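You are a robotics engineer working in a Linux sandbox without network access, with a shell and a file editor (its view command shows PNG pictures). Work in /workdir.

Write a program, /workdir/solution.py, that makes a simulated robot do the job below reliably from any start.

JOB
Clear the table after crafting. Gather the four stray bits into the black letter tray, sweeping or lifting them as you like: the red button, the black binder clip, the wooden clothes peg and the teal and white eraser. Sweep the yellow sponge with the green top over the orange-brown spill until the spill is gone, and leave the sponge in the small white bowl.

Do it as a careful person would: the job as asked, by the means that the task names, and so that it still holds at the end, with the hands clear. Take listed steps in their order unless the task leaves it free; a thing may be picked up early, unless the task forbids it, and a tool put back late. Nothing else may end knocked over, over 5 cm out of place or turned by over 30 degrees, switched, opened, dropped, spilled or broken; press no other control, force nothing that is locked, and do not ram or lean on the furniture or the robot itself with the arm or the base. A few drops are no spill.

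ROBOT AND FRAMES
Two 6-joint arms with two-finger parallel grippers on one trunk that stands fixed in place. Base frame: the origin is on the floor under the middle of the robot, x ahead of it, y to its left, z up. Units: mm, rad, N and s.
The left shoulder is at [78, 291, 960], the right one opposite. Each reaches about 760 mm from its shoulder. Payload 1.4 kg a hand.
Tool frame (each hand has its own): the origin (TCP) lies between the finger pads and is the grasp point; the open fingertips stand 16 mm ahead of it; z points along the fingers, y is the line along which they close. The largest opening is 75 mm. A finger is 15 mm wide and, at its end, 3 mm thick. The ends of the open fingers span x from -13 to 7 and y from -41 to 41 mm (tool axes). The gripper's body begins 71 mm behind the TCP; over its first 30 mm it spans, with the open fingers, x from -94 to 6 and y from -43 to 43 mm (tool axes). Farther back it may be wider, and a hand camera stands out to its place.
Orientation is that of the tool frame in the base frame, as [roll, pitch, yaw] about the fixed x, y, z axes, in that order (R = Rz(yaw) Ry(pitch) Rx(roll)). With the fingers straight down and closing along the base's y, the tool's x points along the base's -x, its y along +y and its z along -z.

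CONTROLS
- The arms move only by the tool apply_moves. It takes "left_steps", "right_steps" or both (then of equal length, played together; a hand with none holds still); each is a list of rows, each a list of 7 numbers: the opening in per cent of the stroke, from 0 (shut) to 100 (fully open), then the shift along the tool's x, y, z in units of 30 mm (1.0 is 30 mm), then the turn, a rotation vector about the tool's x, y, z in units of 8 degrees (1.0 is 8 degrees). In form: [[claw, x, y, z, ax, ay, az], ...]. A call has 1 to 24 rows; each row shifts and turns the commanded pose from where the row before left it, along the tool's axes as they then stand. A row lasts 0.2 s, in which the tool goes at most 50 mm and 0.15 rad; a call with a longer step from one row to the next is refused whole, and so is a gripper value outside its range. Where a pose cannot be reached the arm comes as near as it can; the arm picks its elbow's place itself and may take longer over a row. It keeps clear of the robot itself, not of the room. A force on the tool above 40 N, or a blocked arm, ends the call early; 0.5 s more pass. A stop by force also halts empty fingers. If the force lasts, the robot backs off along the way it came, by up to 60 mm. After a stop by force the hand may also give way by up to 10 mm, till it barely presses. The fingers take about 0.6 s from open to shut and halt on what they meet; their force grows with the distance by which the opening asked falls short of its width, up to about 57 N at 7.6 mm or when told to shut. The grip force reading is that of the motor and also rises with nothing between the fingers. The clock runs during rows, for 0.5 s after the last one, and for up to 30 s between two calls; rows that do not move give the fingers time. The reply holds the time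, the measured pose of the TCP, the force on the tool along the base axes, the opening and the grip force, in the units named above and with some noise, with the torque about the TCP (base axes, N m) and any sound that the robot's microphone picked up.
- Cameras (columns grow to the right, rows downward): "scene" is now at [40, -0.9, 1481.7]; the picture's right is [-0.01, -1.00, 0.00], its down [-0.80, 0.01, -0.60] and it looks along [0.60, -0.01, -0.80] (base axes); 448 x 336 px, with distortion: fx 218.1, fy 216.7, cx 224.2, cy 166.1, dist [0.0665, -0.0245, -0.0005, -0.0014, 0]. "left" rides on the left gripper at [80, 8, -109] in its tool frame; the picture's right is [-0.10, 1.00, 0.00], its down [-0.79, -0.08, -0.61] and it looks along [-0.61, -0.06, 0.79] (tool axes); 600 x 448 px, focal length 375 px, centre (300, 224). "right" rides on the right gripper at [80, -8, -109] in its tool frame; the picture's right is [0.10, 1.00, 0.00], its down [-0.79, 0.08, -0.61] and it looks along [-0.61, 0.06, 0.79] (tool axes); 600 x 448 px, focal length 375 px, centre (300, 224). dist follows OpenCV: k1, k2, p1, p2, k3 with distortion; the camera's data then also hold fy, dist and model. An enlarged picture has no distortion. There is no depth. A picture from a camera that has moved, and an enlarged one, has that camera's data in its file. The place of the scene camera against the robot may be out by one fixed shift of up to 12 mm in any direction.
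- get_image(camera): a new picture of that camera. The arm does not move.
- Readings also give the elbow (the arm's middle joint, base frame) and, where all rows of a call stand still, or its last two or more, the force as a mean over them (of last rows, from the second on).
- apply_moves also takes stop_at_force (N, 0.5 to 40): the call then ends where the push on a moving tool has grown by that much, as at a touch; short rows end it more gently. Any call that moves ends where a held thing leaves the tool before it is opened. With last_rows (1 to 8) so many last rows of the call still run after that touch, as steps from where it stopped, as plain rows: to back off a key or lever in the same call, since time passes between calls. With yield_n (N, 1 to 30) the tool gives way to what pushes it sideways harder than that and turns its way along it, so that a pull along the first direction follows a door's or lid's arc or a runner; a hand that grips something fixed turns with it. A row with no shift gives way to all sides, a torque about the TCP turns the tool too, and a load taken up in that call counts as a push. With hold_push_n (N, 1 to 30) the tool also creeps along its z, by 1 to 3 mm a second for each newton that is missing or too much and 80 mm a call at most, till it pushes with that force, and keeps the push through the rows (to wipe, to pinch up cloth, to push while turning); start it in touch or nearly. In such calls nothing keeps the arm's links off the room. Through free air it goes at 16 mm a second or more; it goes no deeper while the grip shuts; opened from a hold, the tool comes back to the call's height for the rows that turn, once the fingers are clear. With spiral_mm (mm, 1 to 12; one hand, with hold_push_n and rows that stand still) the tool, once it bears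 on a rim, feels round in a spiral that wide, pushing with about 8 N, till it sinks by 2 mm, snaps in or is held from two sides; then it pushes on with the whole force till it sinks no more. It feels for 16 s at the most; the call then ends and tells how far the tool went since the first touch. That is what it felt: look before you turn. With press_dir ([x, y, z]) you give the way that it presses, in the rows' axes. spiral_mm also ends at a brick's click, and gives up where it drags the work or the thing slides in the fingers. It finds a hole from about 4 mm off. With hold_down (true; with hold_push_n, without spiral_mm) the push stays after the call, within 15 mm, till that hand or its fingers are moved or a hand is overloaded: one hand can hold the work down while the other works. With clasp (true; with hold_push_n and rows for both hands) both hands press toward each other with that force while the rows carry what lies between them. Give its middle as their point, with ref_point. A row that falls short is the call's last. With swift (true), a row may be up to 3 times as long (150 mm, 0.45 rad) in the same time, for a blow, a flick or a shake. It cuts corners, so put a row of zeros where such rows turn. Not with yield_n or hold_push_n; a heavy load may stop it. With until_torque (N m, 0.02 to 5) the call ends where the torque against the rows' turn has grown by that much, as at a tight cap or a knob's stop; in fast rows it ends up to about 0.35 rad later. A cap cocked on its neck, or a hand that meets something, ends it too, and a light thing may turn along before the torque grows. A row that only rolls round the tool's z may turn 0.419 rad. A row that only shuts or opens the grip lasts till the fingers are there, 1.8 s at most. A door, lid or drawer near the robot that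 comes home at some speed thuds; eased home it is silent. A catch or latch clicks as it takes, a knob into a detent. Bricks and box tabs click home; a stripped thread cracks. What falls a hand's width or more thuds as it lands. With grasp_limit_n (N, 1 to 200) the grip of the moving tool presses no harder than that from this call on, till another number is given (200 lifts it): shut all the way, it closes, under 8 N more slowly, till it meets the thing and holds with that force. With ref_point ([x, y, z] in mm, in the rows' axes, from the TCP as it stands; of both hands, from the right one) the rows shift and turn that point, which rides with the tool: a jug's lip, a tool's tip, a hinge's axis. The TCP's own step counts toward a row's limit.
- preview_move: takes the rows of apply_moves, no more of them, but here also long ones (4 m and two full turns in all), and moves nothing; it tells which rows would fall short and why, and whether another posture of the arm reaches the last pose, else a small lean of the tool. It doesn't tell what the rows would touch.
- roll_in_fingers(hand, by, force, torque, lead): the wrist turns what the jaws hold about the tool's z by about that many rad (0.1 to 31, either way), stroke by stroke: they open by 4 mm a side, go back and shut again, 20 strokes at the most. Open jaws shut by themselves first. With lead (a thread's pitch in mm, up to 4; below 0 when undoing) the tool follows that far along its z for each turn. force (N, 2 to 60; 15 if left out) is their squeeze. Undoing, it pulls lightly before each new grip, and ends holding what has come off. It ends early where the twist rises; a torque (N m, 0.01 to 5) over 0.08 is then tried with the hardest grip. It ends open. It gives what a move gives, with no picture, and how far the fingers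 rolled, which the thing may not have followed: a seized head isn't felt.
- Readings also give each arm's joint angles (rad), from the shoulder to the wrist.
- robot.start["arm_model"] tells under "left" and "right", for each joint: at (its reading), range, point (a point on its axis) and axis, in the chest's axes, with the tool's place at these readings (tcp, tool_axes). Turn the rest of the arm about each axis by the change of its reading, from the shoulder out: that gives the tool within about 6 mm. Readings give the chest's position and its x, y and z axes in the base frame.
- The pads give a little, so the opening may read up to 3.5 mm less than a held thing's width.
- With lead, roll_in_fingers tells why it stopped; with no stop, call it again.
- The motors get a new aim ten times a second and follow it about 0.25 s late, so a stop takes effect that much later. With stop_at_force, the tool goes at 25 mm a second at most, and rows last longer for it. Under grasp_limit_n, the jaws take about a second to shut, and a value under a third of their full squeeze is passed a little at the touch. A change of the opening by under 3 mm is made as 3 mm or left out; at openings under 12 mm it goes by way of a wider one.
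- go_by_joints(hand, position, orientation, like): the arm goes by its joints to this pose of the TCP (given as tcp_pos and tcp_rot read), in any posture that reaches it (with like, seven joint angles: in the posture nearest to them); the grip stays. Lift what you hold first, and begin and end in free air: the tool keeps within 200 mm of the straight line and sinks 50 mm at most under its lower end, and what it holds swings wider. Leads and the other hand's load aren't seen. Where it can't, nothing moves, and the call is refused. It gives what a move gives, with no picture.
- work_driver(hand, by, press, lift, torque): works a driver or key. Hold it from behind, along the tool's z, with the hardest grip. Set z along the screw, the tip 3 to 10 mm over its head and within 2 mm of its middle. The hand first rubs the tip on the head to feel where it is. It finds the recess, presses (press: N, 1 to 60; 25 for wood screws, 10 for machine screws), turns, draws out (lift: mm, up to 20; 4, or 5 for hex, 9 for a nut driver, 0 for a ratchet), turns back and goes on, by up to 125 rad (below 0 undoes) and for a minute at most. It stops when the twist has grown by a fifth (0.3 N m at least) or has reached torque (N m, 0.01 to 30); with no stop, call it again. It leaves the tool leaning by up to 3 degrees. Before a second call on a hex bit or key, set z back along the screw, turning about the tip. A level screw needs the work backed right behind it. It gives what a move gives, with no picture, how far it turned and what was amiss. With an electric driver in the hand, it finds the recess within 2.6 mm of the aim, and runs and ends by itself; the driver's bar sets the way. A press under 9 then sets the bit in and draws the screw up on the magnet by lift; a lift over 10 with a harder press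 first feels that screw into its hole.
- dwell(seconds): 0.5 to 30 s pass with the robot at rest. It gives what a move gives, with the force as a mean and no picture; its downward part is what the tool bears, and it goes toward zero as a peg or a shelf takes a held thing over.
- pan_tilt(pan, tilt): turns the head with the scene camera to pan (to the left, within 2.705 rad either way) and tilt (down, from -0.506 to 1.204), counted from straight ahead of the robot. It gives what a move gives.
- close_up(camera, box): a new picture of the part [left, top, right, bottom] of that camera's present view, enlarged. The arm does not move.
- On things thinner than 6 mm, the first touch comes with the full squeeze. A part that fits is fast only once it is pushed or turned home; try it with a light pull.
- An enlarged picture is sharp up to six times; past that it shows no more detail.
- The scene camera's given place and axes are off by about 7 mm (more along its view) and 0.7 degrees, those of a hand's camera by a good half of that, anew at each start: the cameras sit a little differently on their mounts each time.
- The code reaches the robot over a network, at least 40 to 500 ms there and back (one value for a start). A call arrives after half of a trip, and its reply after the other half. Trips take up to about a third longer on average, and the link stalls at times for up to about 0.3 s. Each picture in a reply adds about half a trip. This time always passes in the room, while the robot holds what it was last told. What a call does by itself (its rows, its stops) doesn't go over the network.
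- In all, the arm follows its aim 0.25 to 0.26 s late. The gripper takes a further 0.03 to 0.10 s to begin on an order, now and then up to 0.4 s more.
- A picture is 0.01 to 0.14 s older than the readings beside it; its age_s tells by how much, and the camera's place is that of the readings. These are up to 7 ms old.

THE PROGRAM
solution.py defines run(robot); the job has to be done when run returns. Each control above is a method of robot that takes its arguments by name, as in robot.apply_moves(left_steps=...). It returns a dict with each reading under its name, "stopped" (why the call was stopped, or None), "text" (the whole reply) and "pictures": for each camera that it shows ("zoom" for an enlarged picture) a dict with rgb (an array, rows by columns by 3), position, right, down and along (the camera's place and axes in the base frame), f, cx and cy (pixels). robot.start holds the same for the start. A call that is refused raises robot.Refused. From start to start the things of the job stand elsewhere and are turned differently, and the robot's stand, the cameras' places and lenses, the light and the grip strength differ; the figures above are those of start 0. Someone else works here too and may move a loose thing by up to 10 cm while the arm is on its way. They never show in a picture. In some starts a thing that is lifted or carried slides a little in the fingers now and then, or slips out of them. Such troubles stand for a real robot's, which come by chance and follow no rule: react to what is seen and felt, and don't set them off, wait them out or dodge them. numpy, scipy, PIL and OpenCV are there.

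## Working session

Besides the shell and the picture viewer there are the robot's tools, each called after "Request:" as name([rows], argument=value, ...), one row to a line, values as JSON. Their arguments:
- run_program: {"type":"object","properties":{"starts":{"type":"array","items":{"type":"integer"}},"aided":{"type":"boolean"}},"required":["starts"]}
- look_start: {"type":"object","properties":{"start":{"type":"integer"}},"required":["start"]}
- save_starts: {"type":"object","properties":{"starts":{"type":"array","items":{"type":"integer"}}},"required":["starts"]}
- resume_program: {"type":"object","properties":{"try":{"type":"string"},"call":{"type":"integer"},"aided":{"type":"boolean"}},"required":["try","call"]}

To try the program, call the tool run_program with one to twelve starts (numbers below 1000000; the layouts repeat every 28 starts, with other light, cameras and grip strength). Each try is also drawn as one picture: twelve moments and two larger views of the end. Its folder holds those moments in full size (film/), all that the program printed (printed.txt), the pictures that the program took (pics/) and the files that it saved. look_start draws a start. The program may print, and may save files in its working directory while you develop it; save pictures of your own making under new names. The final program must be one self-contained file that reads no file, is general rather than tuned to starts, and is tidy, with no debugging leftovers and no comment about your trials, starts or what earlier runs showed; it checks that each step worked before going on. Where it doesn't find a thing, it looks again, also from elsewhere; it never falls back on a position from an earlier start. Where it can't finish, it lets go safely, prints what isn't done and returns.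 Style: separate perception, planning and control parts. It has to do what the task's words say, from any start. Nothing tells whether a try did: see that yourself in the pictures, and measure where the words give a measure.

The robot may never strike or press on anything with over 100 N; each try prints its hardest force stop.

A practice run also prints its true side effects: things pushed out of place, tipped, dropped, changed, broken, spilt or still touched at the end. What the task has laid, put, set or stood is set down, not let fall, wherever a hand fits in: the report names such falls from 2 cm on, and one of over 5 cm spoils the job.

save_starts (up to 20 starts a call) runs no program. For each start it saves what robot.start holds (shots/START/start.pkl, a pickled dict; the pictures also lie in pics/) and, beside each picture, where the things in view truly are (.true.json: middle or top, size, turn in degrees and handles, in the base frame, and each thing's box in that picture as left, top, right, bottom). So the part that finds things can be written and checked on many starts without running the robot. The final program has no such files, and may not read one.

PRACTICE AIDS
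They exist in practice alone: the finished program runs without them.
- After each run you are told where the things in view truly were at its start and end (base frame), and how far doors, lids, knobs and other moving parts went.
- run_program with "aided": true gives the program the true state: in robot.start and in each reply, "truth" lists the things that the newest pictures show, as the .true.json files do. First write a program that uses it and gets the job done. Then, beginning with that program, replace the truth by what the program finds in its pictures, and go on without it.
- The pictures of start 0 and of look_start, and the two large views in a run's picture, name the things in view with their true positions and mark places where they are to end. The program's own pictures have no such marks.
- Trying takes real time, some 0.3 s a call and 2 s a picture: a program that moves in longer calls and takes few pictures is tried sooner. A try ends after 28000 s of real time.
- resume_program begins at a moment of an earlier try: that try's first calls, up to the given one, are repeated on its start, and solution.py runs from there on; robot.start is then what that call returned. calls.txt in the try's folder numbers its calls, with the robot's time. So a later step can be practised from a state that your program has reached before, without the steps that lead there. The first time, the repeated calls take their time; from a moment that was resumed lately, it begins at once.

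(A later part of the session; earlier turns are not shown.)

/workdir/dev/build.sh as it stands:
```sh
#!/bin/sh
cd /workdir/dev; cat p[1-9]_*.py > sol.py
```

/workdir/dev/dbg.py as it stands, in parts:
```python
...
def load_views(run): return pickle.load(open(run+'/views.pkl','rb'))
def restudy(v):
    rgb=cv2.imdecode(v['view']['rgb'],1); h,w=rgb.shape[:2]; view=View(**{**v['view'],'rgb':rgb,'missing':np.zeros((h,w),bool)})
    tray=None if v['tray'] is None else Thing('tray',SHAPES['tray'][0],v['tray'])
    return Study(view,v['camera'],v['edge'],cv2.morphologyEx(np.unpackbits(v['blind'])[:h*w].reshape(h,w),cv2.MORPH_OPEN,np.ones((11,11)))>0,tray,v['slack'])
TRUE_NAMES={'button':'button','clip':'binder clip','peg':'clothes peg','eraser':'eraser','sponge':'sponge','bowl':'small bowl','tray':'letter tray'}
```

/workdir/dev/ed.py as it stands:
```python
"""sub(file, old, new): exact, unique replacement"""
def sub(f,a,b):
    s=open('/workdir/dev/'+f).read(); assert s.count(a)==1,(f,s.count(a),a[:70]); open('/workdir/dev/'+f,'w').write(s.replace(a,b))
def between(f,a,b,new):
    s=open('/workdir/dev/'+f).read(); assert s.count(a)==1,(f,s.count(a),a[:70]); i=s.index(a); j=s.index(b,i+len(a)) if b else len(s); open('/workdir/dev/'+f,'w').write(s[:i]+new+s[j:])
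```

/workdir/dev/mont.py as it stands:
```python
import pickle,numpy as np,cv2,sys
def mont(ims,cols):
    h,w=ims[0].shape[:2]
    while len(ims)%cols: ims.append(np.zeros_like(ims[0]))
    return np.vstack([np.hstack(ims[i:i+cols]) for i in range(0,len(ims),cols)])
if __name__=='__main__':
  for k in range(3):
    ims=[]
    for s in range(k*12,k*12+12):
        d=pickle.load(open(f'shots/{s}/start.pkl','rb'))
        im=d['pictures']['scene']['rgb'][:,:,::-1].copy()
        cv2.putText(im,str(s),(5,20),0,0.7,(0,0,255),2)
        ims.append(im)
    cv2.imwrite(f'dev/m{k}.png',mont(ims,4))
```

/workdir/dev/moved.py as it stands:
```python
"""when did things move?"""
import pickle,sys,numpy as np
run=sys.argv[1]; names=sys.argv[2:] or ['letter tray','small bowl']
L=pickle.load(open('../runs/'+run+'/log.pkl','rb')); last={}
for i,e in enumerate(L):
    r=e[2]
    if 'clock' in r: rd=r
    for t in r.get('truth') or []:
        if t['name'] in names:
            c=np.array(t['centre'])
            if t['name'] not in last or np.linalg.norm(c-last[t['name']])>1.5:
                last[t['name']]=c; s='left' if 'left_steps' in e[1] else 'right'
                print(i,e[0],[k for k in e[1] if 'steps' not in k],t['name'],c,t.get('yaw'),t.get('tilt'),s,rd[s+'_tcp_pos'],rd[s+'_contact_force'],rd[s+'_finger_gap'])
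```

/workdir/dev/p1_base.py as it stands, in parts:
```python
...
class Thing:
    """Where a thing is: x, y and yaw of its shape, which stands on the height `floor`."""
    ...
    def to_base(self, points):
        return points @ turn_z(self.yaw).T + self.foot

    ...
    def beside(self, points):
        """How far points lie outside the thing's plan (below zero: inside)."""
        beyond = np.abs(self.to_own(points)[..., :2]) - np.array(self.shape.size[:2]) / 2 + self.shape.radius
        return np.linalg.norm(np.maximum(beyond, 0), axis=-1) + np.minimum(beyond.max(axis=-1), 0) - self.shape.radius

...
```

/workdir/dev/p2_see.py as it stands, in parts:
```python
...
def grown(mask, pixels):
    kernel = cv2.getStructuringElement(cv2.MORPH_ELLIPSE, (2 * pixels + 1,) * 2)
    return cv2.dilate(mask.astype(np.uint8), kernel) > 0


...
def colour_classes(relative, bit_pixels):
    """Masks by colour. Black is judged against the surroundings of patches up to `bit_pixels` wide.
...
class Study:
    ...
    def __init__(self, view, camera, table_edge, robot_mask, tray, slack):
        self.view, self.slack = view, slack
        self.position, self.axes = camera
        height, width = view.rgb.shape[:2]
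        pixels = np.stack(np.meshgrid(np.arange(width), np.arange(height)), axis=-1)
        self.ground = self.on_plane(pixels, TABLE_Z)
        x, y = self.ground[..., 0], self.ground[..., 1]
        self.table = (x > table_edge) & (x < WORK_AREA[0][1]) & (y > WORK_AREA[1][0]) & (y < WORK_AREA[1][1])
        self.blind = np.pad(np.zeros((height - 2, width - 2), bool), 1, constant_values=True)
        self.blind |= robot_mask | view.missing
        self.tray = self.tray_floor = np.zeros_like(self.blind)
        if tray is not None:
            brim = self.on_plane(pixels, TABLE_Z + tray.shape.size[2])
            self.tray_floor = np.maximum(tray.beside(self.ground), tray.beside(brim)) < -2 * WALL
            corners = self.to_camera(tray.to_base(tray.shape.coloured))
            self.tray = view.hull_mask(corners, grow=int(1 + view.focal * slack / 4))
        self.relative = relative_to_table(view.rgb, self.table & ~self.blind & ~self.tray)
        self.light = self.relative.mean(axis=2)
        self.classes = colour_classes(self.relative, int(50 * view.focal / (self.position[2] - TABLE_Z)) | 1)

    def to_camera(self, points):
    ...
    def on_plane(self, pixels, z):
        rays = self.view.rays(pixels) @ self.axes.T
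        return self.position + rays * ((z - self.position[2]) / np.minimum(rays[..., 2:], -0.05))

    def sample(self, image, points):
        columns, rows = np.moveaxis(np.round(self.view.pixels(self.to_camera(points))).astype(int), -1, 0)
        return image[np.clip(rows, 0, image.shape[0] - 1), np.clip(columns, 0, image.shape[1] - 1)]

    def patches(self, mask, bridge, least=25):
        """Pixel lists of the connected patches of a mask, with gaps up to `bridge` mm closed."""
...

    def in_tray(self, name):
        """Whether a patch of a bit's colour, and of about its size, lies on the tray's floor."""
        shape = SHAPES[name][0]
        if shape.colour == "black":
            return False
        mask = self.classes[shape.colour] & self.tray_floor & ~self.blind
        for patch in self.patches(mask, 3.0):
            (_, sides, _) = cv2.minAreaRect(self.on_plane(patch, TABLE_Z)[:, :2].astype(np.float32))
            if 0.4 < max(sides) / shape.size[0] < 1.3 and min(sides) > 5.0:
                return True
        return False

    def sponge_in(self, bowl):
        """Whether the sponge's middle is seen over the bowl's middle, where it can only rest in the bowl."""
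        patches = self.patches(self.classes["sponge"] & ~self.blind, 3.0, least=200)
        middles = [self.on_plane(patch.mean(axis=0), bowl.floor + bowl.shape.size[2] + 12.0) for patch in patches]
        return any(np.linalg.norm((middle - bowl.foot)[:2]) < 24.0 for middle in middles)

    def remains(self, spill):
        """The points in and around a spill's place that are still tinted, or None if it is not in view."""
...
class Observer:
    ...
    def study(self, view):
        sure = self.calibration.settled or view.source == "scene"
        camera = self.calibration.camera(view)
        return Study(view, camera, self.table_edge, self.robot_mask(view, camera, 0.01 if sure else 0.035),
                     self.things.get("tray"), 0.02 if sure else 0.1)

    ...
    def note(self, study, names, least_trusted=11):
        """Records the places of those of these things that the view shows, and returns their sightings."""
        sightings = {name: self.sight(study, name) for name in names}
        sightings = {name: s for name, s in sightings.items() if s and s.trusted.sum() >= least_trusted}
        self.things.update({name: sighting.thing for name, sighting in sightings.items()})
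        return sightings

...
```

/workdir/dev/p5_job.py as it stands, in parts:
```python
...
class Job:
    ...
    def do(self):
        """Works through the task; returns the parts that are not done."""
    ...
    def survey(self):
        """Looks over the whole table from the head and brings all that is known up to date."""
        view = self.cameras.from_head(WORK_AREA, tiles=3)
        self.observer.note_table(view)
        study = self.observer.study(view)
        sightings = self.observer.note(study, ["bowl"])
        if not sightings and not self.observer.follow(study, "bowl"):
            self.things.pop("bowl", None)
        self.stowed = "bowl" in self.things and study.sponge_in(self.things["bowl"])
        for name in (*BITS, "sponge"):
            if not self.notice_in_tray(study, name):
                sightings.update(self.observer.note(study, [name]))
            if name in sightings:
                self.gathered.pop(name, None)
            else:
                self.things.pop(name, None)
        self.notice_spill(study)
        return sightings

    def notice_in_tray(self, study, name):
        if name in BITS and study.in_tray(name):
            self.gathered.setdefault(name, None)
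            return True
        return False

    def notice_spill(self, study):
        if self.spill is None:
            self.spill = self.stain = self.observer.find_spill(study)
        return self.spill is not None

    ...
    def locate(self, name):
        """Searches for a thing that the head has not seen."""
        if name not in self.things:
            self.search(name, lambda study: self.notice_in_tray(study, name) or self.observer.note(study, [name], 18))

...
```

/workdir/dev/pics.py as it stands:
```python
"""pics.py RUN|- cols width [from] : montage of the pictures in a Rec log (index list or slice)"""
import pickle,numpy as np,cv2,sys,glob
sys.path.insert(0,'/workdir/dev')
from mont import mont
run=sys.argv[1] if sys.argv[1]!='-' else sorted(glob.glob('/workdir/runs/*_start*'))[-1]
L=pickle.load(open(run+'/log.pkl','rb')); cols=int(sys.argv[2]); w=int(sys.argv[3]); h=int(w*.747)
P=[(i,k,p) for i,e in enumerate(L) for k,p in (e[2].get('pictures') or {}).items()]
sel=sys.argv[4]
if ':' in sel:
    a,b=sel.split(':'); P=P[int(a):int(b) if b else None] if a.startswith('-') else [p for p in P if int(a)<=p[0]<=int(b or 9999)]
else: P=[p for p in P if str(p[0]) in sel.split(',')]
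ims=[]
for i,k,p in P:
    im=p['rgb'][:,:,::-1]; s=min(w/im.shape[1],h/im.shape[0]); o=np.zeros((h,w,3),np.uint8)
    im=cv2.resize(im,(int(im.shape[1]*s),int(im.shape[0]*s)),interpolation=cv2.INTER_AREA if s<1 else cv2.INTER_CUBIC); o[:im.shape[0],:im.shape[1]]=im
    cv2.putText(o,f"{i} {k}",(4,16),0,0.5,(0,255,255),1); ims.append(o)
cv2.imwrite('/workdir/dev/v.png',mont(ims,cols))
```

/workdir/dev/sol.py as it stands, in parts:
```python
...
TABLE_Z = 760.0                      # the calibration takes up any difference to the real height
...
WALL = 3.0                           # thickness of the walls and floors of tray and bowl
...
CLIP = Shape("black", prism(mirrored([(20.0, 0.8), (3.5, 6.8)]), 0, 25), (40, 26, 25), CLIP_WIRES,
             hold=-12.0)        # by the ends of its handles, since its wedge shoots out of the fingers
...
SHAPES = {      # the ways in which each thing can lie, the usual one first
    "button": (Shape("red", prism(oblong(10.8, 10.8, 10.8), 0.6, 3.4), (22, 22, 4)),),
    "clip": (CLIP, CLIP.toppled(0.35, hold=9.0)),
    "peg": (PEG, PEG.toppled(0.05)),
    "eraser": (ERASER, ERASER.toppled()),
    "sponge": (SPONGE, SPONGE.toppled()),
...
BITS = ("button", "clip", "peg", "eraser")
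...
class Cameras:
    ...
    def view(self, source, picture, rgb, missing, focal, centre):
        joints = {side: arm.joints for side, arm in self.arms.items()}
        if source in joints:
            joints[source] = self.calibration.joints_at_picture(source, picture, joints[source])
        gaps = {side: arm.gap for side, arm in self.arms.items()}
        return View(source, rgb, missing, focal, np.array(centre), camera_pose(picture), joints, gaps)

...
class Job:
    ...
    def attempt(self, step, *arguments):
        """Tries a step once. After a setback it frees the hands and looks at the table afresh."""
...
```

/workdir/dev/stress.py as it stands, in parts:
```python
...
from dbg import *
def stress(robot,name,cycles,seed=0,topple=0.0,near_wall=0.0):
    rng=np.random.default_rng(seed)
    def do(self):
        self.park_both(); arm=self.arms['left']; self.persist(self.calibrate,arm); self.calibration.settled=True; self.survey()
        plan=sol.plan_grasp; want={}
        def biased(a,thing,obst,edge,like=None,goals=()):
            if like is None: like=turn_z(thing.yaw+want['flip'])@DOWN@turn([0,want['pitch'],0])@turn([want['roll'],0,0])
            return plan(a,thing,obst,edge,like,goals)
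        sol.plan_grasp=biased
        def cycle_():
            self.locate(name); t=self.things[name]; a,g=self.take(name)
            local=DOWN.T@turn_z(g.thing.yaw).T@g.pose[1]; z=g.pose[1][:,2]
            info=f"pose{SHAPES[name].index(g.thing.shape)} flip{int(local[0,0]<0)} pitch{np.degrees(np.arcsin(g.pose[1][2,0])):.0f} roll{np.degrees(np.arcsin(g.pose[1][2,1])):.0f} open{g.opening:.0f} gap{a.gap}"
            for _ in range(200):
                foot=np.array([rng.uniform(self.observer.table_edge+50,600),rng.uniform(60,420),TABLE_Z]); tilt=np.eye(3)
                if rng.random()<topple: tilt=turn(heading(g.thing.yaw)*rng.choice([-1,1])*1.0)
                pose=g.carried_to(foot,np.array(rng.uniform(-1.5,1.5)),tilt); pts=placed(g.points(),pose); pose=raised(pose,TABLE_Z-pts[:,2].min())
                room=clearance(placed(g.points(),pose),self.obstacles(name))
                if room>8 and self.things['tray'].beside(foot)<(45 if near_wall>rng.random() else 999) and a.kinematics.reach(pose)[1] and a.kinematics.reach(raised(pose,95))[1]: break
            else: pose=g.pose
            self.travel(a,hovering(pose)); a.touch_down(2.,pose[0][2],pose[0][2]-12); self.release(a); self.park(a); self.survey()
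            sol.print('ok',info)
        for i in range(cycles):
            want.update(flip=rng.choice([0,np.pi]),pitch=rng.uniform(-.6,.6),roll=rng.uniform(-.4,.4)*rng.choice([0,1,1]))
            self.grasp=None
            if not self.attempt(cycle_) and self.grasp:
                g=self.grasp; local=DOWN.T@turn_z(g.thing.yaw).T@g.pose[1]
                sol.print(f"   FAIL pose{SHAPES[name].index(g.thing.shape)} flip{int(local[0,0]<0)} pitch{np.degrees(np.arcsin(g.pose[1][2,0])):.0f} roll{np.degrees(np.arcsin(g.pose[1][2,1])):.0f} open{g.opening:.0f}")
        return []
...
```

View /workdir/dev/v.png

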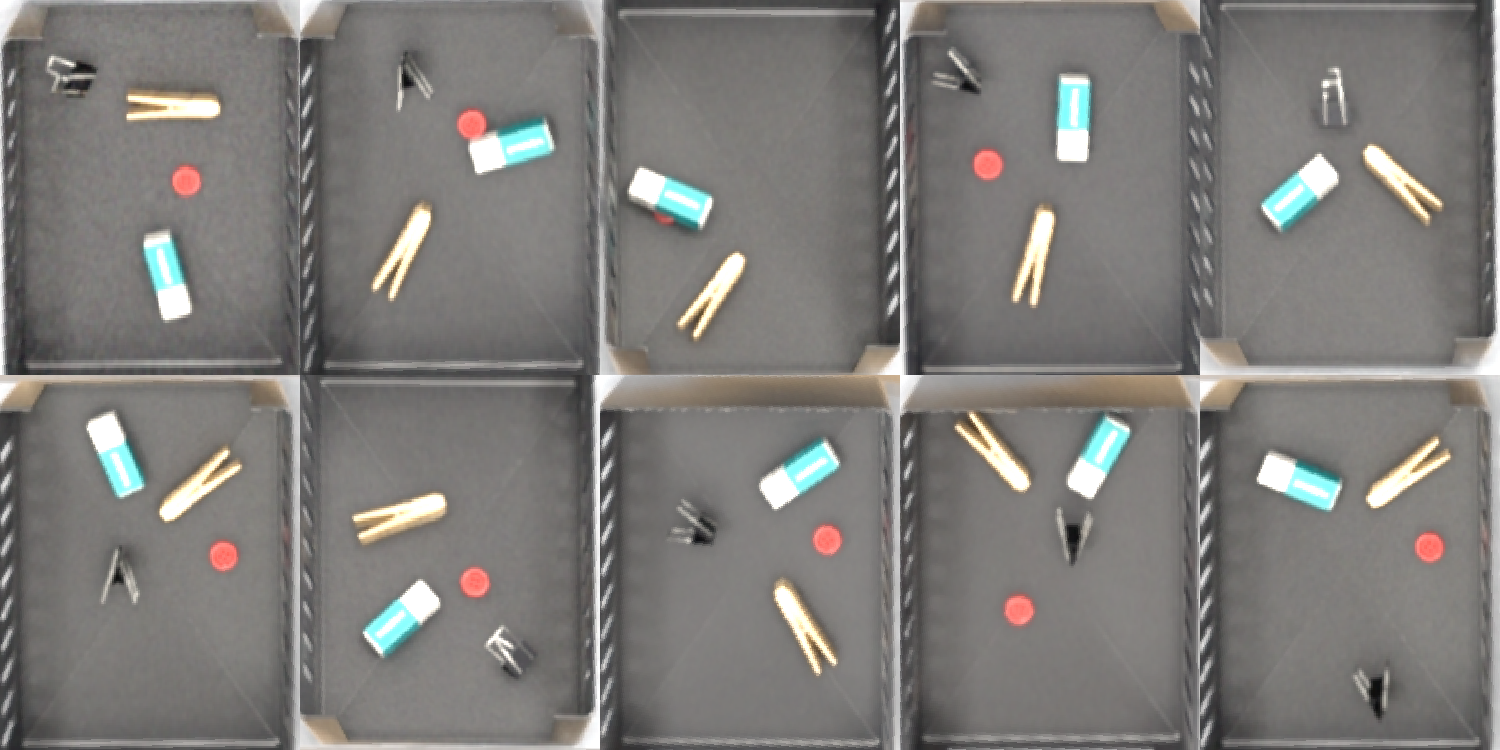

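```bash
cd /workdir/dev; python - <<'E'
from ed import *
between('p2_see.py','''    def in_tray(self, name):''','''    def sponge_in(''','''    def in_tray(self, name):
        """Whether a patch of a bit's colour, and of about its size, lies on the tray's floor."""
        shape = SHAPES[name][0]
        mask = self.glints() if shape is CLIP else self.classes[shape.colour]
        for patch in self.patches(mask & self.tray_floor & ~self.blind, 3.0):
            (_, sides, _) = cv2.minAreaRect(self.on_plane(patch, TABLE_Z)[:, :2].astype(np.float32))
            if 0.4 < max(sides) / shape.size[0] < 1.5 and min(sides) > 0.4 * shape.size[1]:
                return True
        return False

    def glints(self):
        """Colourless spots that stand out from the tray's floor, as the clip's wires do."""
        levels = np.clip(self.light * 400, 0, 255).astype(np.uint8)
        glints = (levels > 1.4 * cv2.medianBlur(levels, self.bit_pixels) + 4) & self.tray_floor
        count, labels = cv2.connectedComponents(grown(glints, 2).astype(np.uint8))
        coloured = self.classes["red"] | self.classes["wood"] | self.classes["teal"]
        return glints & ~np.isin(labels, labels[coloured | ~self.tray_floor | self.blind])

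''')
sub('p2_see.py','''        self.classes = colour_classes(self.relative, int(50 * view.focal / (self.position[2] - TABLE_Z)) | 1)
''','''        self.bit_pixels = int(50 * view.focal / (self.position[2] - TABLE_Z)) | 1
        self.classes = colour_classes(self.relative, self.bit_pixels)
''')
sub('p2_see.py','''        count, labels = cv2.connectedComponents(grown(glints''','''        _, labels = cv2.connectedComponents(grown(glints''')
between('p5_job.py','''        for name in (*BITS, "sponge"):
            if not self.notice''','''        self.notice_spill(study)''','''        for name in (*BITS, "sponge"):
            if not (name in self.gathered and study.in_tray(name)):
                sightings.update(self.observer.note(study, [name]))
            if name in sightings:
                self.gathered.pop(name, None)
            else:
                self.things.pop(name, None)
                self.notice_in_tray(study, name)
''')
sub('p5_job.py','''lambda study: self.notice_in_tray(study, name) or self.observer.note(study, [name], 18))''','''lambda study: self.observer.note(study, [name], 18) or self.notice_in_tray(study, name))''')
E
sh build.sh; cat > t_glint.py <<'E'
from dbg import *
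import glob,collections
for run in [r for a in sys.argv[1:] for r in sorted(glob.glob('../runs/'+a+'*'))]:
    V=load_views(run); L=pickle.load(open(run+'/log.pkl','rb')); C=collections.Counter(); odd=[]
    last={}; at={}
    for i,e in enumerate(L):
        for t in e[2].get('truth') or []: last[t['name']]=t
        at[i]=dict(last)
    for k,v in V.items():
        if v['tray'] is None: continue
        st=restudy(v); t=Thing('tray',SHAPES['tray'][0],v['tray'])
        for n in BITS:
            T=at[k].get(TRUE_NAMES[n])
            if T is None: continue
            c=np.array(T['centre']); inside=t.beside(c)<0 and c[2]<790; seen=st.in_tray(n)
            vis=bool(st.sample(st.tray_floor&~st.blind,c))
            if seen and not inside: odd.append(('FP',n,k,v['view']['source']))
            if inside and vis and n=='clip': C[v['view']['source'],seen]+=1
            if inside and vis and not seen and v['view']['source']=='scene': odd.append(('miss',n,k))
    print(run[8:],dict(C),odd,flush=True)
E
python t_glint.py 018 019 020 021 023
```

```text
018_start20 {('scene', True): 2} []
018_start24 {('scene', False): 4, ('left', True): 1, ('left', False): 1} [('FP', 'clip', 24, 'left'), ('miss', 'clip', 124), ('miss', 'clip', 149), ('FP', 'eraser', 149, 'scene'), ('miss', 'clip', 160), ('miss', 'clip', 336)]
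018_start26 {('scene', False): 1} [('FP', 'peg', 89, 'scene'), ('FP', 'peg', 92, 'scene'), ('miss', 'clip', 115), ('miss', 'button', 169), ('miss', 'button', 178), ('miss', 'button', 187), ('miss', 'button', 196), ('miss', 'button', 309), ('miss', 'button', 318), ('miss', 'button', 328), ('miss', 'button', 337), ('miss', 'button', 346), ('miss', 'button', 355)]
019_start12 {('scene', False): 2} [('FP', 'button', 68, 'scene'), ('FP', 'clip', 159, 'scene'), ('miss', 'clip', 171), ('miss', 'clip', 348)]
019_start18 {('scene', True): 10} [('FP', 'peg', 30, 'right'), ('FP', 'peg', 104, 'scene'), ('FP', 'eraser', 127, 'scene')]
019_start26 {('scene', False): 7} [('FP', 'peg', 93, 'scene'), ('miss', 'clip', 208), ('miss', 'clip', 229), ('miss', 'clip', 250), ('miss', 'clip', 365), ('miss', 'clip', 386), ('miss', 'clip', 406), ('miss', 'clip', 436)]
020_start18 {('scene', True): 2} [('FP', 'peg', 30, 'right'), ('FP', 'peg', 118, 'scene'), ('FP', 'eraser', 149, 'scene')]
020_start19 {('scene', False): 4} [('miss', 'clip', 133), ('miss', 'button', 162), ('miss', 'clip', 162), ('FP', 'eraser', 162, 'scene'), ('miss', 'clip', 179), ('miss', 'clip', 284)]
020_start2 {('scene', False): 3} [('miss', 'clip', 131), ('FP', 'peg', 131, 'scene'), ('FP', 'eraser', 160, 'scene'), ('miss', 'clip', 177), ('miss', 'clip', 283)]
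020_start26 {('scene', False): 2} [('FP', 'peg', 97, 'scene'), ('miss', 'clip', 214), ('miss', 'clip', 333)]
021_start10 {} []
021_start9 {} [('FP', 'peg', 259, 'left')]
023_start9 {} []
```

```bash
cd /workdir/dev; cat > t_g2.py <<'E'
from dbg import *
from mont import mont
ims=[]
for spec in sys.argv[1:]:
    r,k=spec.split(':'); v=load_views('../runs/'+r)[int(k)]; st=restudy(v)
    t=Thing('tray',SHAPES['tray'][0],v['tray']); g=t.to_base(np.stack(np.broadcast_arrays(np.arange(160,-160,-.8)[:,None],np.arange(120,-120,-.8),3.),-1))
    im=np.clip(255*(st.sample(st.relative,g)*1.2)**0.7,0,255).astype(np.uint8)
    im[st.sample(st.glints(),g)]=(255,0,255); im[~st.sample(st.tray_floor&~st.blind,g)]//=2; im[st.sample(st.classes['wood']&st.tray_floor,g)]=(0,255,0)
    print(spec,[np.round(cv2.minAreaRect(st.on_plane(p,TABLE_Z)[:,:2].astype(np.float32))[1]).tolist()+[len(p)] for p in st.patches(st.glints()&~st.blind,3.,least=5)])
    ims.append(im)
cv2.imwrite('v.png',mont(ims,5)[...,::-1])
E
python t_g2.py 018_start24:336 019_start12:348 019_start26:436 020_start19:284 020_start2:283 020_start26:333 018_start24:24 019_start18:30 021_start9:259 020_start18:30
```

```text
018_start24:336 [[4.0, 33.0, 38], [16.0, 7.0, 34]]
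019_start12:348 [[18.0, 10.0, 53], [28.0, 5.0, 56]]
019_start26:436 [[23.0, 6.0, 53], [3.0, 41.0, 54]]
020_start19:284 [[6.0, 3.0, 10], [7.0, 2.0, 8], [19.0, 9.0, 33]]
020_start2:283 [[21.0, 3.0, 26], [4.0, 17.0, 24]]
020_start26:333 [[1.0, 28.0, 19], [20.0, 9.0, 37]]
018_start24:24 [[15.0, 22.0, 206], [17.0, 1.0, 16]]
019_start18:30 []
021_start9:259 []
020_start18:30 []
```

View /workdir/dev/v.png

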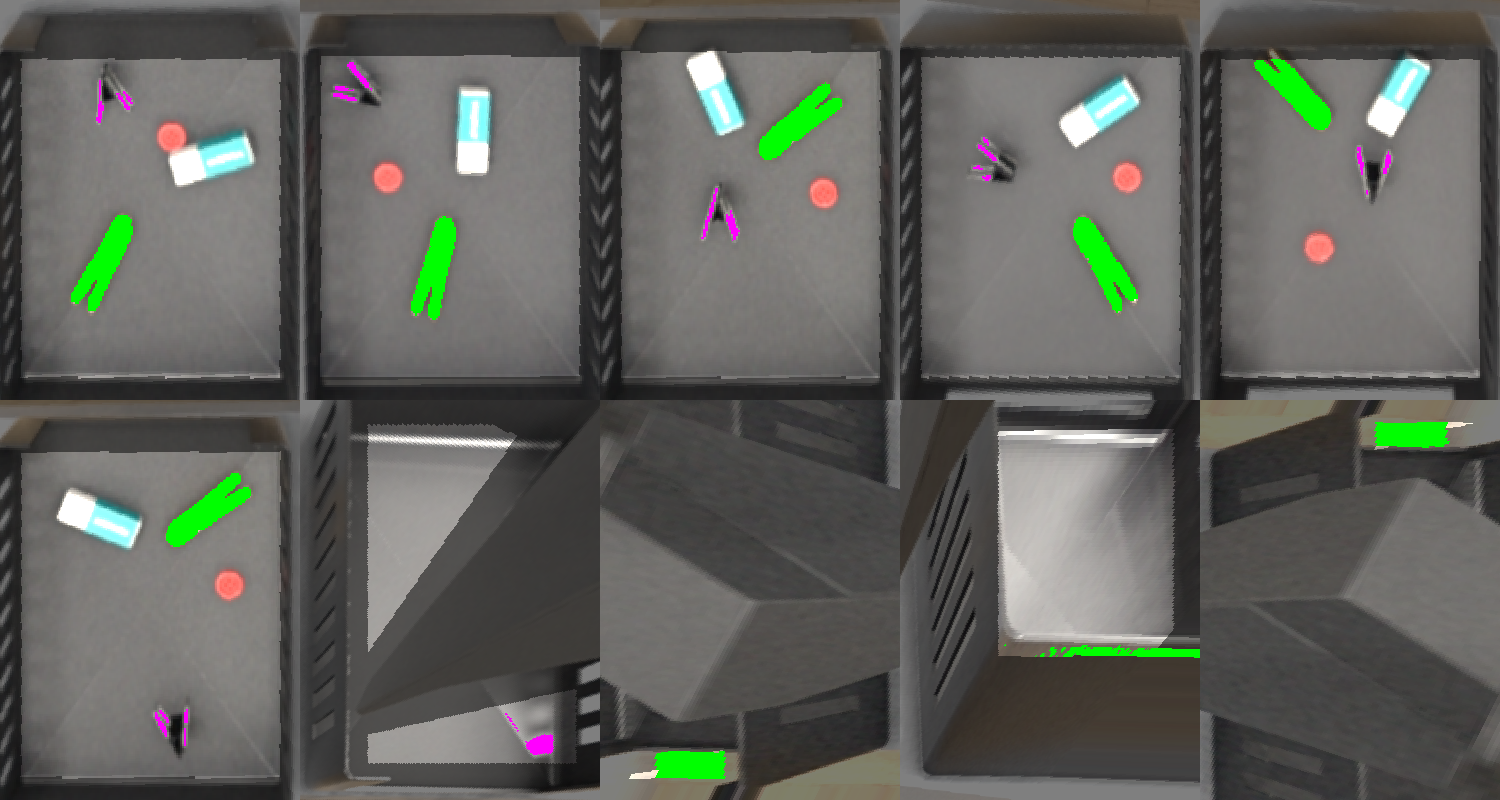

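```bash
cd /workdir/dev; python - <<'E'
from ed import *
sub('p2_see.py','''        mask = self.glints() if shape is CLIP else self.classes[shape.colour]
        for patch in self.patches(mask & self.tray_floor & ~self.blind, 3.0):''','''        mask, bridge = (self.glints(), 16.0) if shape is CLIP else (self.classes[shape.colour], 3.0)
        for patch in self.patches(mask & self.tray_floor & ~self.blind, bridge):''')
sub('p2_see.py','''tray.beside(brim)) < -2 * WALL''','''tray.beside(brim)) < -12.0''')
sub('p2_see.py','''and min(sides) > 0.4 * shape.size[1]:''','''and min(sides) > 0.5 * shape.size[1]:''')
E
sed -i "s/if seen and not inside:/if seen and not inside and c[2]<790:/" t_glint.py; sh build.sh; python t_glint.py 018 019 020 021 023
```

```text
018_start20 {('scene', False): 2} [('miss', 'clip', 192), ('miss', 'clip', 385)]
018_start24 {('scene', True): 4, ('left', False): 1} []
018_start26 {('scene', False): 1} [('miss', 'clip', 115), ('miss', 'button', 169), ('miss', 'button', 178), ('miss', 'button', 187), ('miss', 'button', 196), ('miss', 'button', 309), ('miss', 'button', 318), ('miss', 'button', 328), ('miss', 'button', 337), ('miss', 'button', 346), ('miss', 'button', 355)]
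019_start12 {('scene', False): 2} [('miss', 'clip', 171), ('miss', 'clip', 348)]
019_start18 {('scene', True): 10} [('FP', 'peg', 30, 'right')]
019_start26 {('scene', True): 7} []
020_start18 {('scene', True): 2} [('FP', 'peg', 30, 'right')]
020_start19 {('scene', True): 4} [('miss', 'button', 162)]
020_start2 {('scene', False): 1, ('scene', True): 2} [('miss', 'clip', 131)]
020_start26 {('scene', True): 2} []
021_start10 {} []
021_start9 {} []
023_start9 {} []
```

```bash
cd /workdir/dev; python - <<'E'
from ed import *
sub('stress.py','def stress(robot,name,cycles','def stress(robot,names,cycles')
sub('stress.py','        def cycle_():\n','        def cycle_(name):\n')
sub('stress.py','            self.grasp=None\n','            self.grasp=None; name=names[i%len(names)]\n')
sub('stress.py','self.attempt(cycle_)','self.attempt(cycle_,name)')
sub('stress.py',"sol.print('ok',info)","sol.print('ok',name,info)")
sub('stress.py',"rng.choice([-1,1])*1.0)","rng.choice([-1,1])*rng.uniform(0.8,1.15))")
sub('stress.py',"for _ in range(200):\n","top=rng.random()<topple; near=near_wall>rng.random()\n            for _ in range(400):\n")
sub('stress.py',"if rng.random()<topple: tilt","if top and name!='button': tilt")
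sub('stress.py',"(45 if near_wall>rng.random() else 999)","(45 if near else 999)")
sub('stress.py',"pitch=rng.uniform(-.6,.6),roll=rng.uniform(-.4,.4)*rng.choice([0,1,1])","pitch=rng.uniform(-.6,.6)*rng.choice([0,1]),roll=rng.uniform(-.4,.4)*rng.choice([0,0,1])")
E
cat > ../solution.py <<'E'
import sys; sys.path.insert(0,'/workdir/dev')
import stress
def run(robot): stress.stress(robot,['eraser','peg','button'],15,seed=int(robot.start['left_tcp_pos'][0]),near_wall=0.4,topple=0.6)
E
```

```text
(no output)
```

Request:
run_program(starts=[8,23], aided=true)

```text
start 8: the program ran to its end; ended at 788 s after 521 calls; force stops 0; side effects: none; picture: runs/024_start8/film.png
truly, at the start (base frame, mm): button middle [440.0, 264.0, 762.0], turned -119.0 degrees; letter tray middle [440.0, 0.0, 792.0], turned -90.0 degrees; binder clip middle [305.0, 222.0, 772.0], turned -45.0 degrees; clothes peg middle [470.0, 207.0, 765.0], turned 2.0 degrees; eraser middle [396.0, 339.0, 766.0], turned 21.0 degrees; sponge middle [398.0, -421.0, 776.0]; small bowl middle [537.0, -287.0, 783.0], turned 85.0 degrees; binder clip jaw middle [317.0, 225.0, 772.0], turned to -0.0 degrees (shut 0.0, open 40.0); clothes peg jaw middle [475.0, 215.0, 765.0], turned to -0.0 degrees (shut 0.0, open 22.0)
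truly, at the end (base frame, mm): button middle [417.0, 207.0, 762.0], turned 174.0 degrees; letter tray middle [440.0, 0.0, 792.0], turned -90.0 degrees; binder clip middle [305.0, 222.0, 772.0], turned -45.0 degrees; clothes peg middle [534.0, 290.0, 765.0], turned -67.0 degrees; eraser middle [396.0, 339.0, 766.0], turned 21.0 degrees; sponge middle [398.0, -421.0, 776.0]; small bowl middle [537.0, -287.0, 783.0], turned 85.0 degrees; binder clip jaw middle [317.0, 225.0, 772.0], turned to -0.0 degrees (shut 0.0, open 40.0)
truly, parts that move: binder clip jaw turns from 0 (shut) to 40 (open) degrees: -0 at the start, -0 to -0 on the way, -0 at the end; clothes peg jaw turns from 0 (shut) to 22 (open) degrees: -0 at the start, -0 to -0 on the way, -0 at the end
[64] Setback: the eraser does not stay in one place.
[102] ok peg pose0 flip0 pitch-0 roll0 open36 gap12.6
[136] ok button pose0 flip1 pitch0 roll1 open40 gap20.7
[162] Setback: the eraser does not stay in one place.
[200] ok peg pose0 flip1 pitch12 roll-7 open36 gap14.1
[232] ok button pose0 flip1 pitch6 roll1 open40 gap20.7
[259] Setback: the eraser does not stay in one place.
[295] ok peg pose1 flip1 pitch0 roll1 open36 gap9.9
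[331] ok button pose0 flip0 pitch0 roll-1 open40 gap20.7
[356] Setback: the eraser does not stay in one place.
[391] ok peg pose1 flip0 pitch1 roll0 open36 gap9.6
[422] ok button pose0 flip1 pitch-0 roll1 open40 gap20.7
[448] Setback: the eraser does not stay in one place.
[488] ok peg pose0 flip1 pitch24 roll16 open36 gap13.8
[521] ok button pose0 flip0 pitch-0 roll1 open40 gap20.7

start 23: the program ran to its end; ended at 823 s after 528 calls; force stops 0; side effects: none; picture: runs/024_start23/film.png
truly, at the start (base frame, mm): button middle [505.0, 273.0, 762.0], turned -130.0 degrees; letter tray middle [502.0, 61.0, 792.0], turned 80.0 degrees; binder clip middle [553.0, 242.0, 772.0], turned 74.0 degrees; clothes peg middle [418.0, 268.0, 765.0], turned -109.0 degrees; eraser middle [352.0, 284.0, 766.0], turned -92.0 degrees; sponge middle [381.0, -270.0, 776.0]; small bowl middle [506.0, -393.0, 783.0], turned 169.0 degrees; clothes peg jaw middle [424.0, 261.0, 765.0], turned to -0.0 degrees (shut 0.0, open 22.0); binder clip jaw middle [545.0, 250.0, 772.0], turned to -0.0 degrees (shut 0.0, open 40.0)
truly, at the end (base frame, mm): button middle [461.0, 382.0, 762.0], turned -179.0 degrees; letter tray middle [502.0, 61.0, 792.0], turned 80.0 degrees; clothes peg middle [451.0, 352.0, 765.0], turned -21.0 degrees; eraser middle [434.0, 228.0, 766.0], turned -103.0 degrees; sponge middle [381.0, -270.0, 776.0]; small bowl middle [506.0, -393.0, 783.0], turned 169.0 degrees; clothes peg jaw middle [452.0, 342.0, 765.0], turned to -0.0 degrees (shut 0.0, open 22.0)
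truly, parts that move: clothes peg jaw turns from 0 (shut) to 22 (open) degrees: -0 at the start, -0 to -0 on the way, -0 at the end; binder clip jaw turns from 0 (shut) to 40 (open) degrees: -0 at the start, -0 to -0 on the way, -0 at the end
[83] ok eraser pose0 flip1 pitch0 roll1 open46 gap21.4
[117] ok peg pose0 flip1 pitch-0 roll-0 open36 gap12.9
[150] ok button pose0 flip0 pitch0 roll-1 open40 gap21.1
[192] ok eraser pose0 flip0 pitch-6 roll-1 open46 gap21.4
[207] Setback: it has slipped from the fingers.
[213]    FAIL pose0 flip1 pitch-18 roll-4 open36
[227] Setback: the fingers have missed the button.
[235]    FAIL pose0 flip1 pitch-34 roll0 open40
[268] ok eraser pose0 flip1 pitch0 roll-0 open46 gap21.4
[304] ok peg pose0 flip1 pitch-23 roll-3 open36 gap12.9
[337] ok button pose0 flip1 pitch12 roll-1 open40 gap20.7
[367] ok eraser pose0 flip1 pitch0 roll-1 open46 gap21.4
[399] ok peg pose0 flip0 pitch-23 roll1 open36 gap12.9
[431] ok button pose0 flip0 pitch-0 roll-0 open40 gap20.7
[463] ok eraser pose0 flip1 pitch-17 roll-0 open46 gap21.4
[495] ok peg pose0 flip0 pitch-0 roll-3 open36 gap12.9
[528] ok button pose0 flip1 pitch0 roll-0 open40 gap20.7
```

```bash
cd /workdir/dev; python - <<'E'
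from dbg import *
V=load_views('../runs/024_start8'); print([ (k,v['view']['source'],np.round(v['things']['eraser']*[1,1,57.3]).tolist()) for k,v in V.items() if 36<k<66 and 'eraser' in v['things']])
E
python pics.py ../runs/024_start8 4 400 40:64; cp v.png v1.png; python pics.py ../runs/024_start23 4 400 193:235; sed -n '/^\[192/,/^\[235\]  /p' ../runs/024_start23/trace.txt | cut -c1-170; python moved.py 024_start23 'button' 'clothes peg' | awk '$1>190 && $1<236' | cut -c1-200
```

```text
[(37, 'scene', [390.0, 346.0, 20.0]), (40, 'left', [390.0, 346.0, 20.0]), (45, 'left', [387.0, 343.0, 21.0]), (50, 'left', [368.0, 337.0, 203.0]), (53, 'left', [387.0, 346.0, 23.0]), (56, 'left', [387.0, 345.0, 23.0]), (61, 'left', [368.0, 337.0, 203.0]), (64, 'left', [387.0, 344.0, 23.0])]
[192] ok eraser pose0 flip0 pitch-6 roll-1 open46 gap21.4
  open_to t=304.8 tipz 97.4  F [-6.7, -0.2, -1.2] gap 35.5 grip 0.1 
  settle t=314.7 tipz 23.6 err(tool) [-3.1 -2.3 -2.9] rot [ 0.8 -0.6  0. ] F [-0.1, 0.5, 1.7] gap 35.5 grip 0.0 
  touch_down t=319.6 tipz 1.5  F [1.4, 1.0, 4.0] gap 35.5 grip 0.5 
  shut t=323.0 tipz 1.5  F [-5.8, -0.7, 3.4] gap 12.9 grip 14.8 
[207] Setback: it has slipped from the fingers.
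  open_to t=328.6 tipz 96.9  F [2.8, 0.3, 1.4] gap 74.9 grip 0.1 
[210] survey []
      {'tray': [516.0, 60.0], 'bowl': [518.0, -397.0], 'button': [437.0, 232.0], 'clip': [558.0, 243.0], 'peg': [610.0, 394.0], 'eraser': [421.0, 313.0], 'sponge': [391.0
[213]    FAIL pose0 flip1 pitch-18 roll-4 open36
  open_to t=343.9 tipz 100.1  F [0.4, -0.3, 0.9] gap 39.8 grip 0.0 
  settle t=353.3 tipz 15.3 err(tool) [ 0.5  1.6 -2. ] rot [-0.2 -0.  -0.2] F [0.1, 0.5, 1.3] gap 39.8 grip 0.2 
  touch_down t=357.8 tipz -0.8  F [-0.3, 0.2, 5.7] gap 39.8 grip 0.0 
  shut t=361.8 tipz -0.8  F [1.9, 0.7, 4.0] gap 0.0 grip 44.3 
[227] Setback: the fingers have missed the button.
  open_to t=366.0 tipz 91.2  F [-1.5, -0.3, -1.7] gap 74.9 grip 0.1 
[232] survey []
      {'tray': [514.0, 61.0], 'bowl': [518.0, -397.0], 'button': [436.0, 223.0], 'clip': [558.0, 243.0], 'peg': [610.0, 394.0], 'eraser': [421.0, 313.0], 'sponge': [391.0
[235]    FAIL pose0 flip1 pitch-34 roll0 open40
205 apply_moves ['grasp_limit_n'] clothes peg [587. 383. 765.] -123.0 2 left [586.3, 374.5, 778.0] [2.2, 0.9, 2.4] 12.9
206 apply_moves [] clothes peg [591. 383. 765.] -123.0 3 left [590.7, 373.5, 777.9] [-5.8, -0.7, 3.4] 12.9
207 apply_moves [] clothes peg [592. 391. 765.] -110.0 0 left [586.4, 371.1, 836.9] [-0.7, -0.3, -0.6] 0.0
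226 apply_moves ['grasp_limit_n'] button [427. 223. 762.] -165.0 1 left [431.6, 238.9, 774.9] [0.5, 0.5, 4.4] 0.0
228 apply_moves [] button [425. 223. 762.] -165.0 0 left [424.9, 237.3, 850.4] [0.0, 0.3, -1.7] 0.0
```

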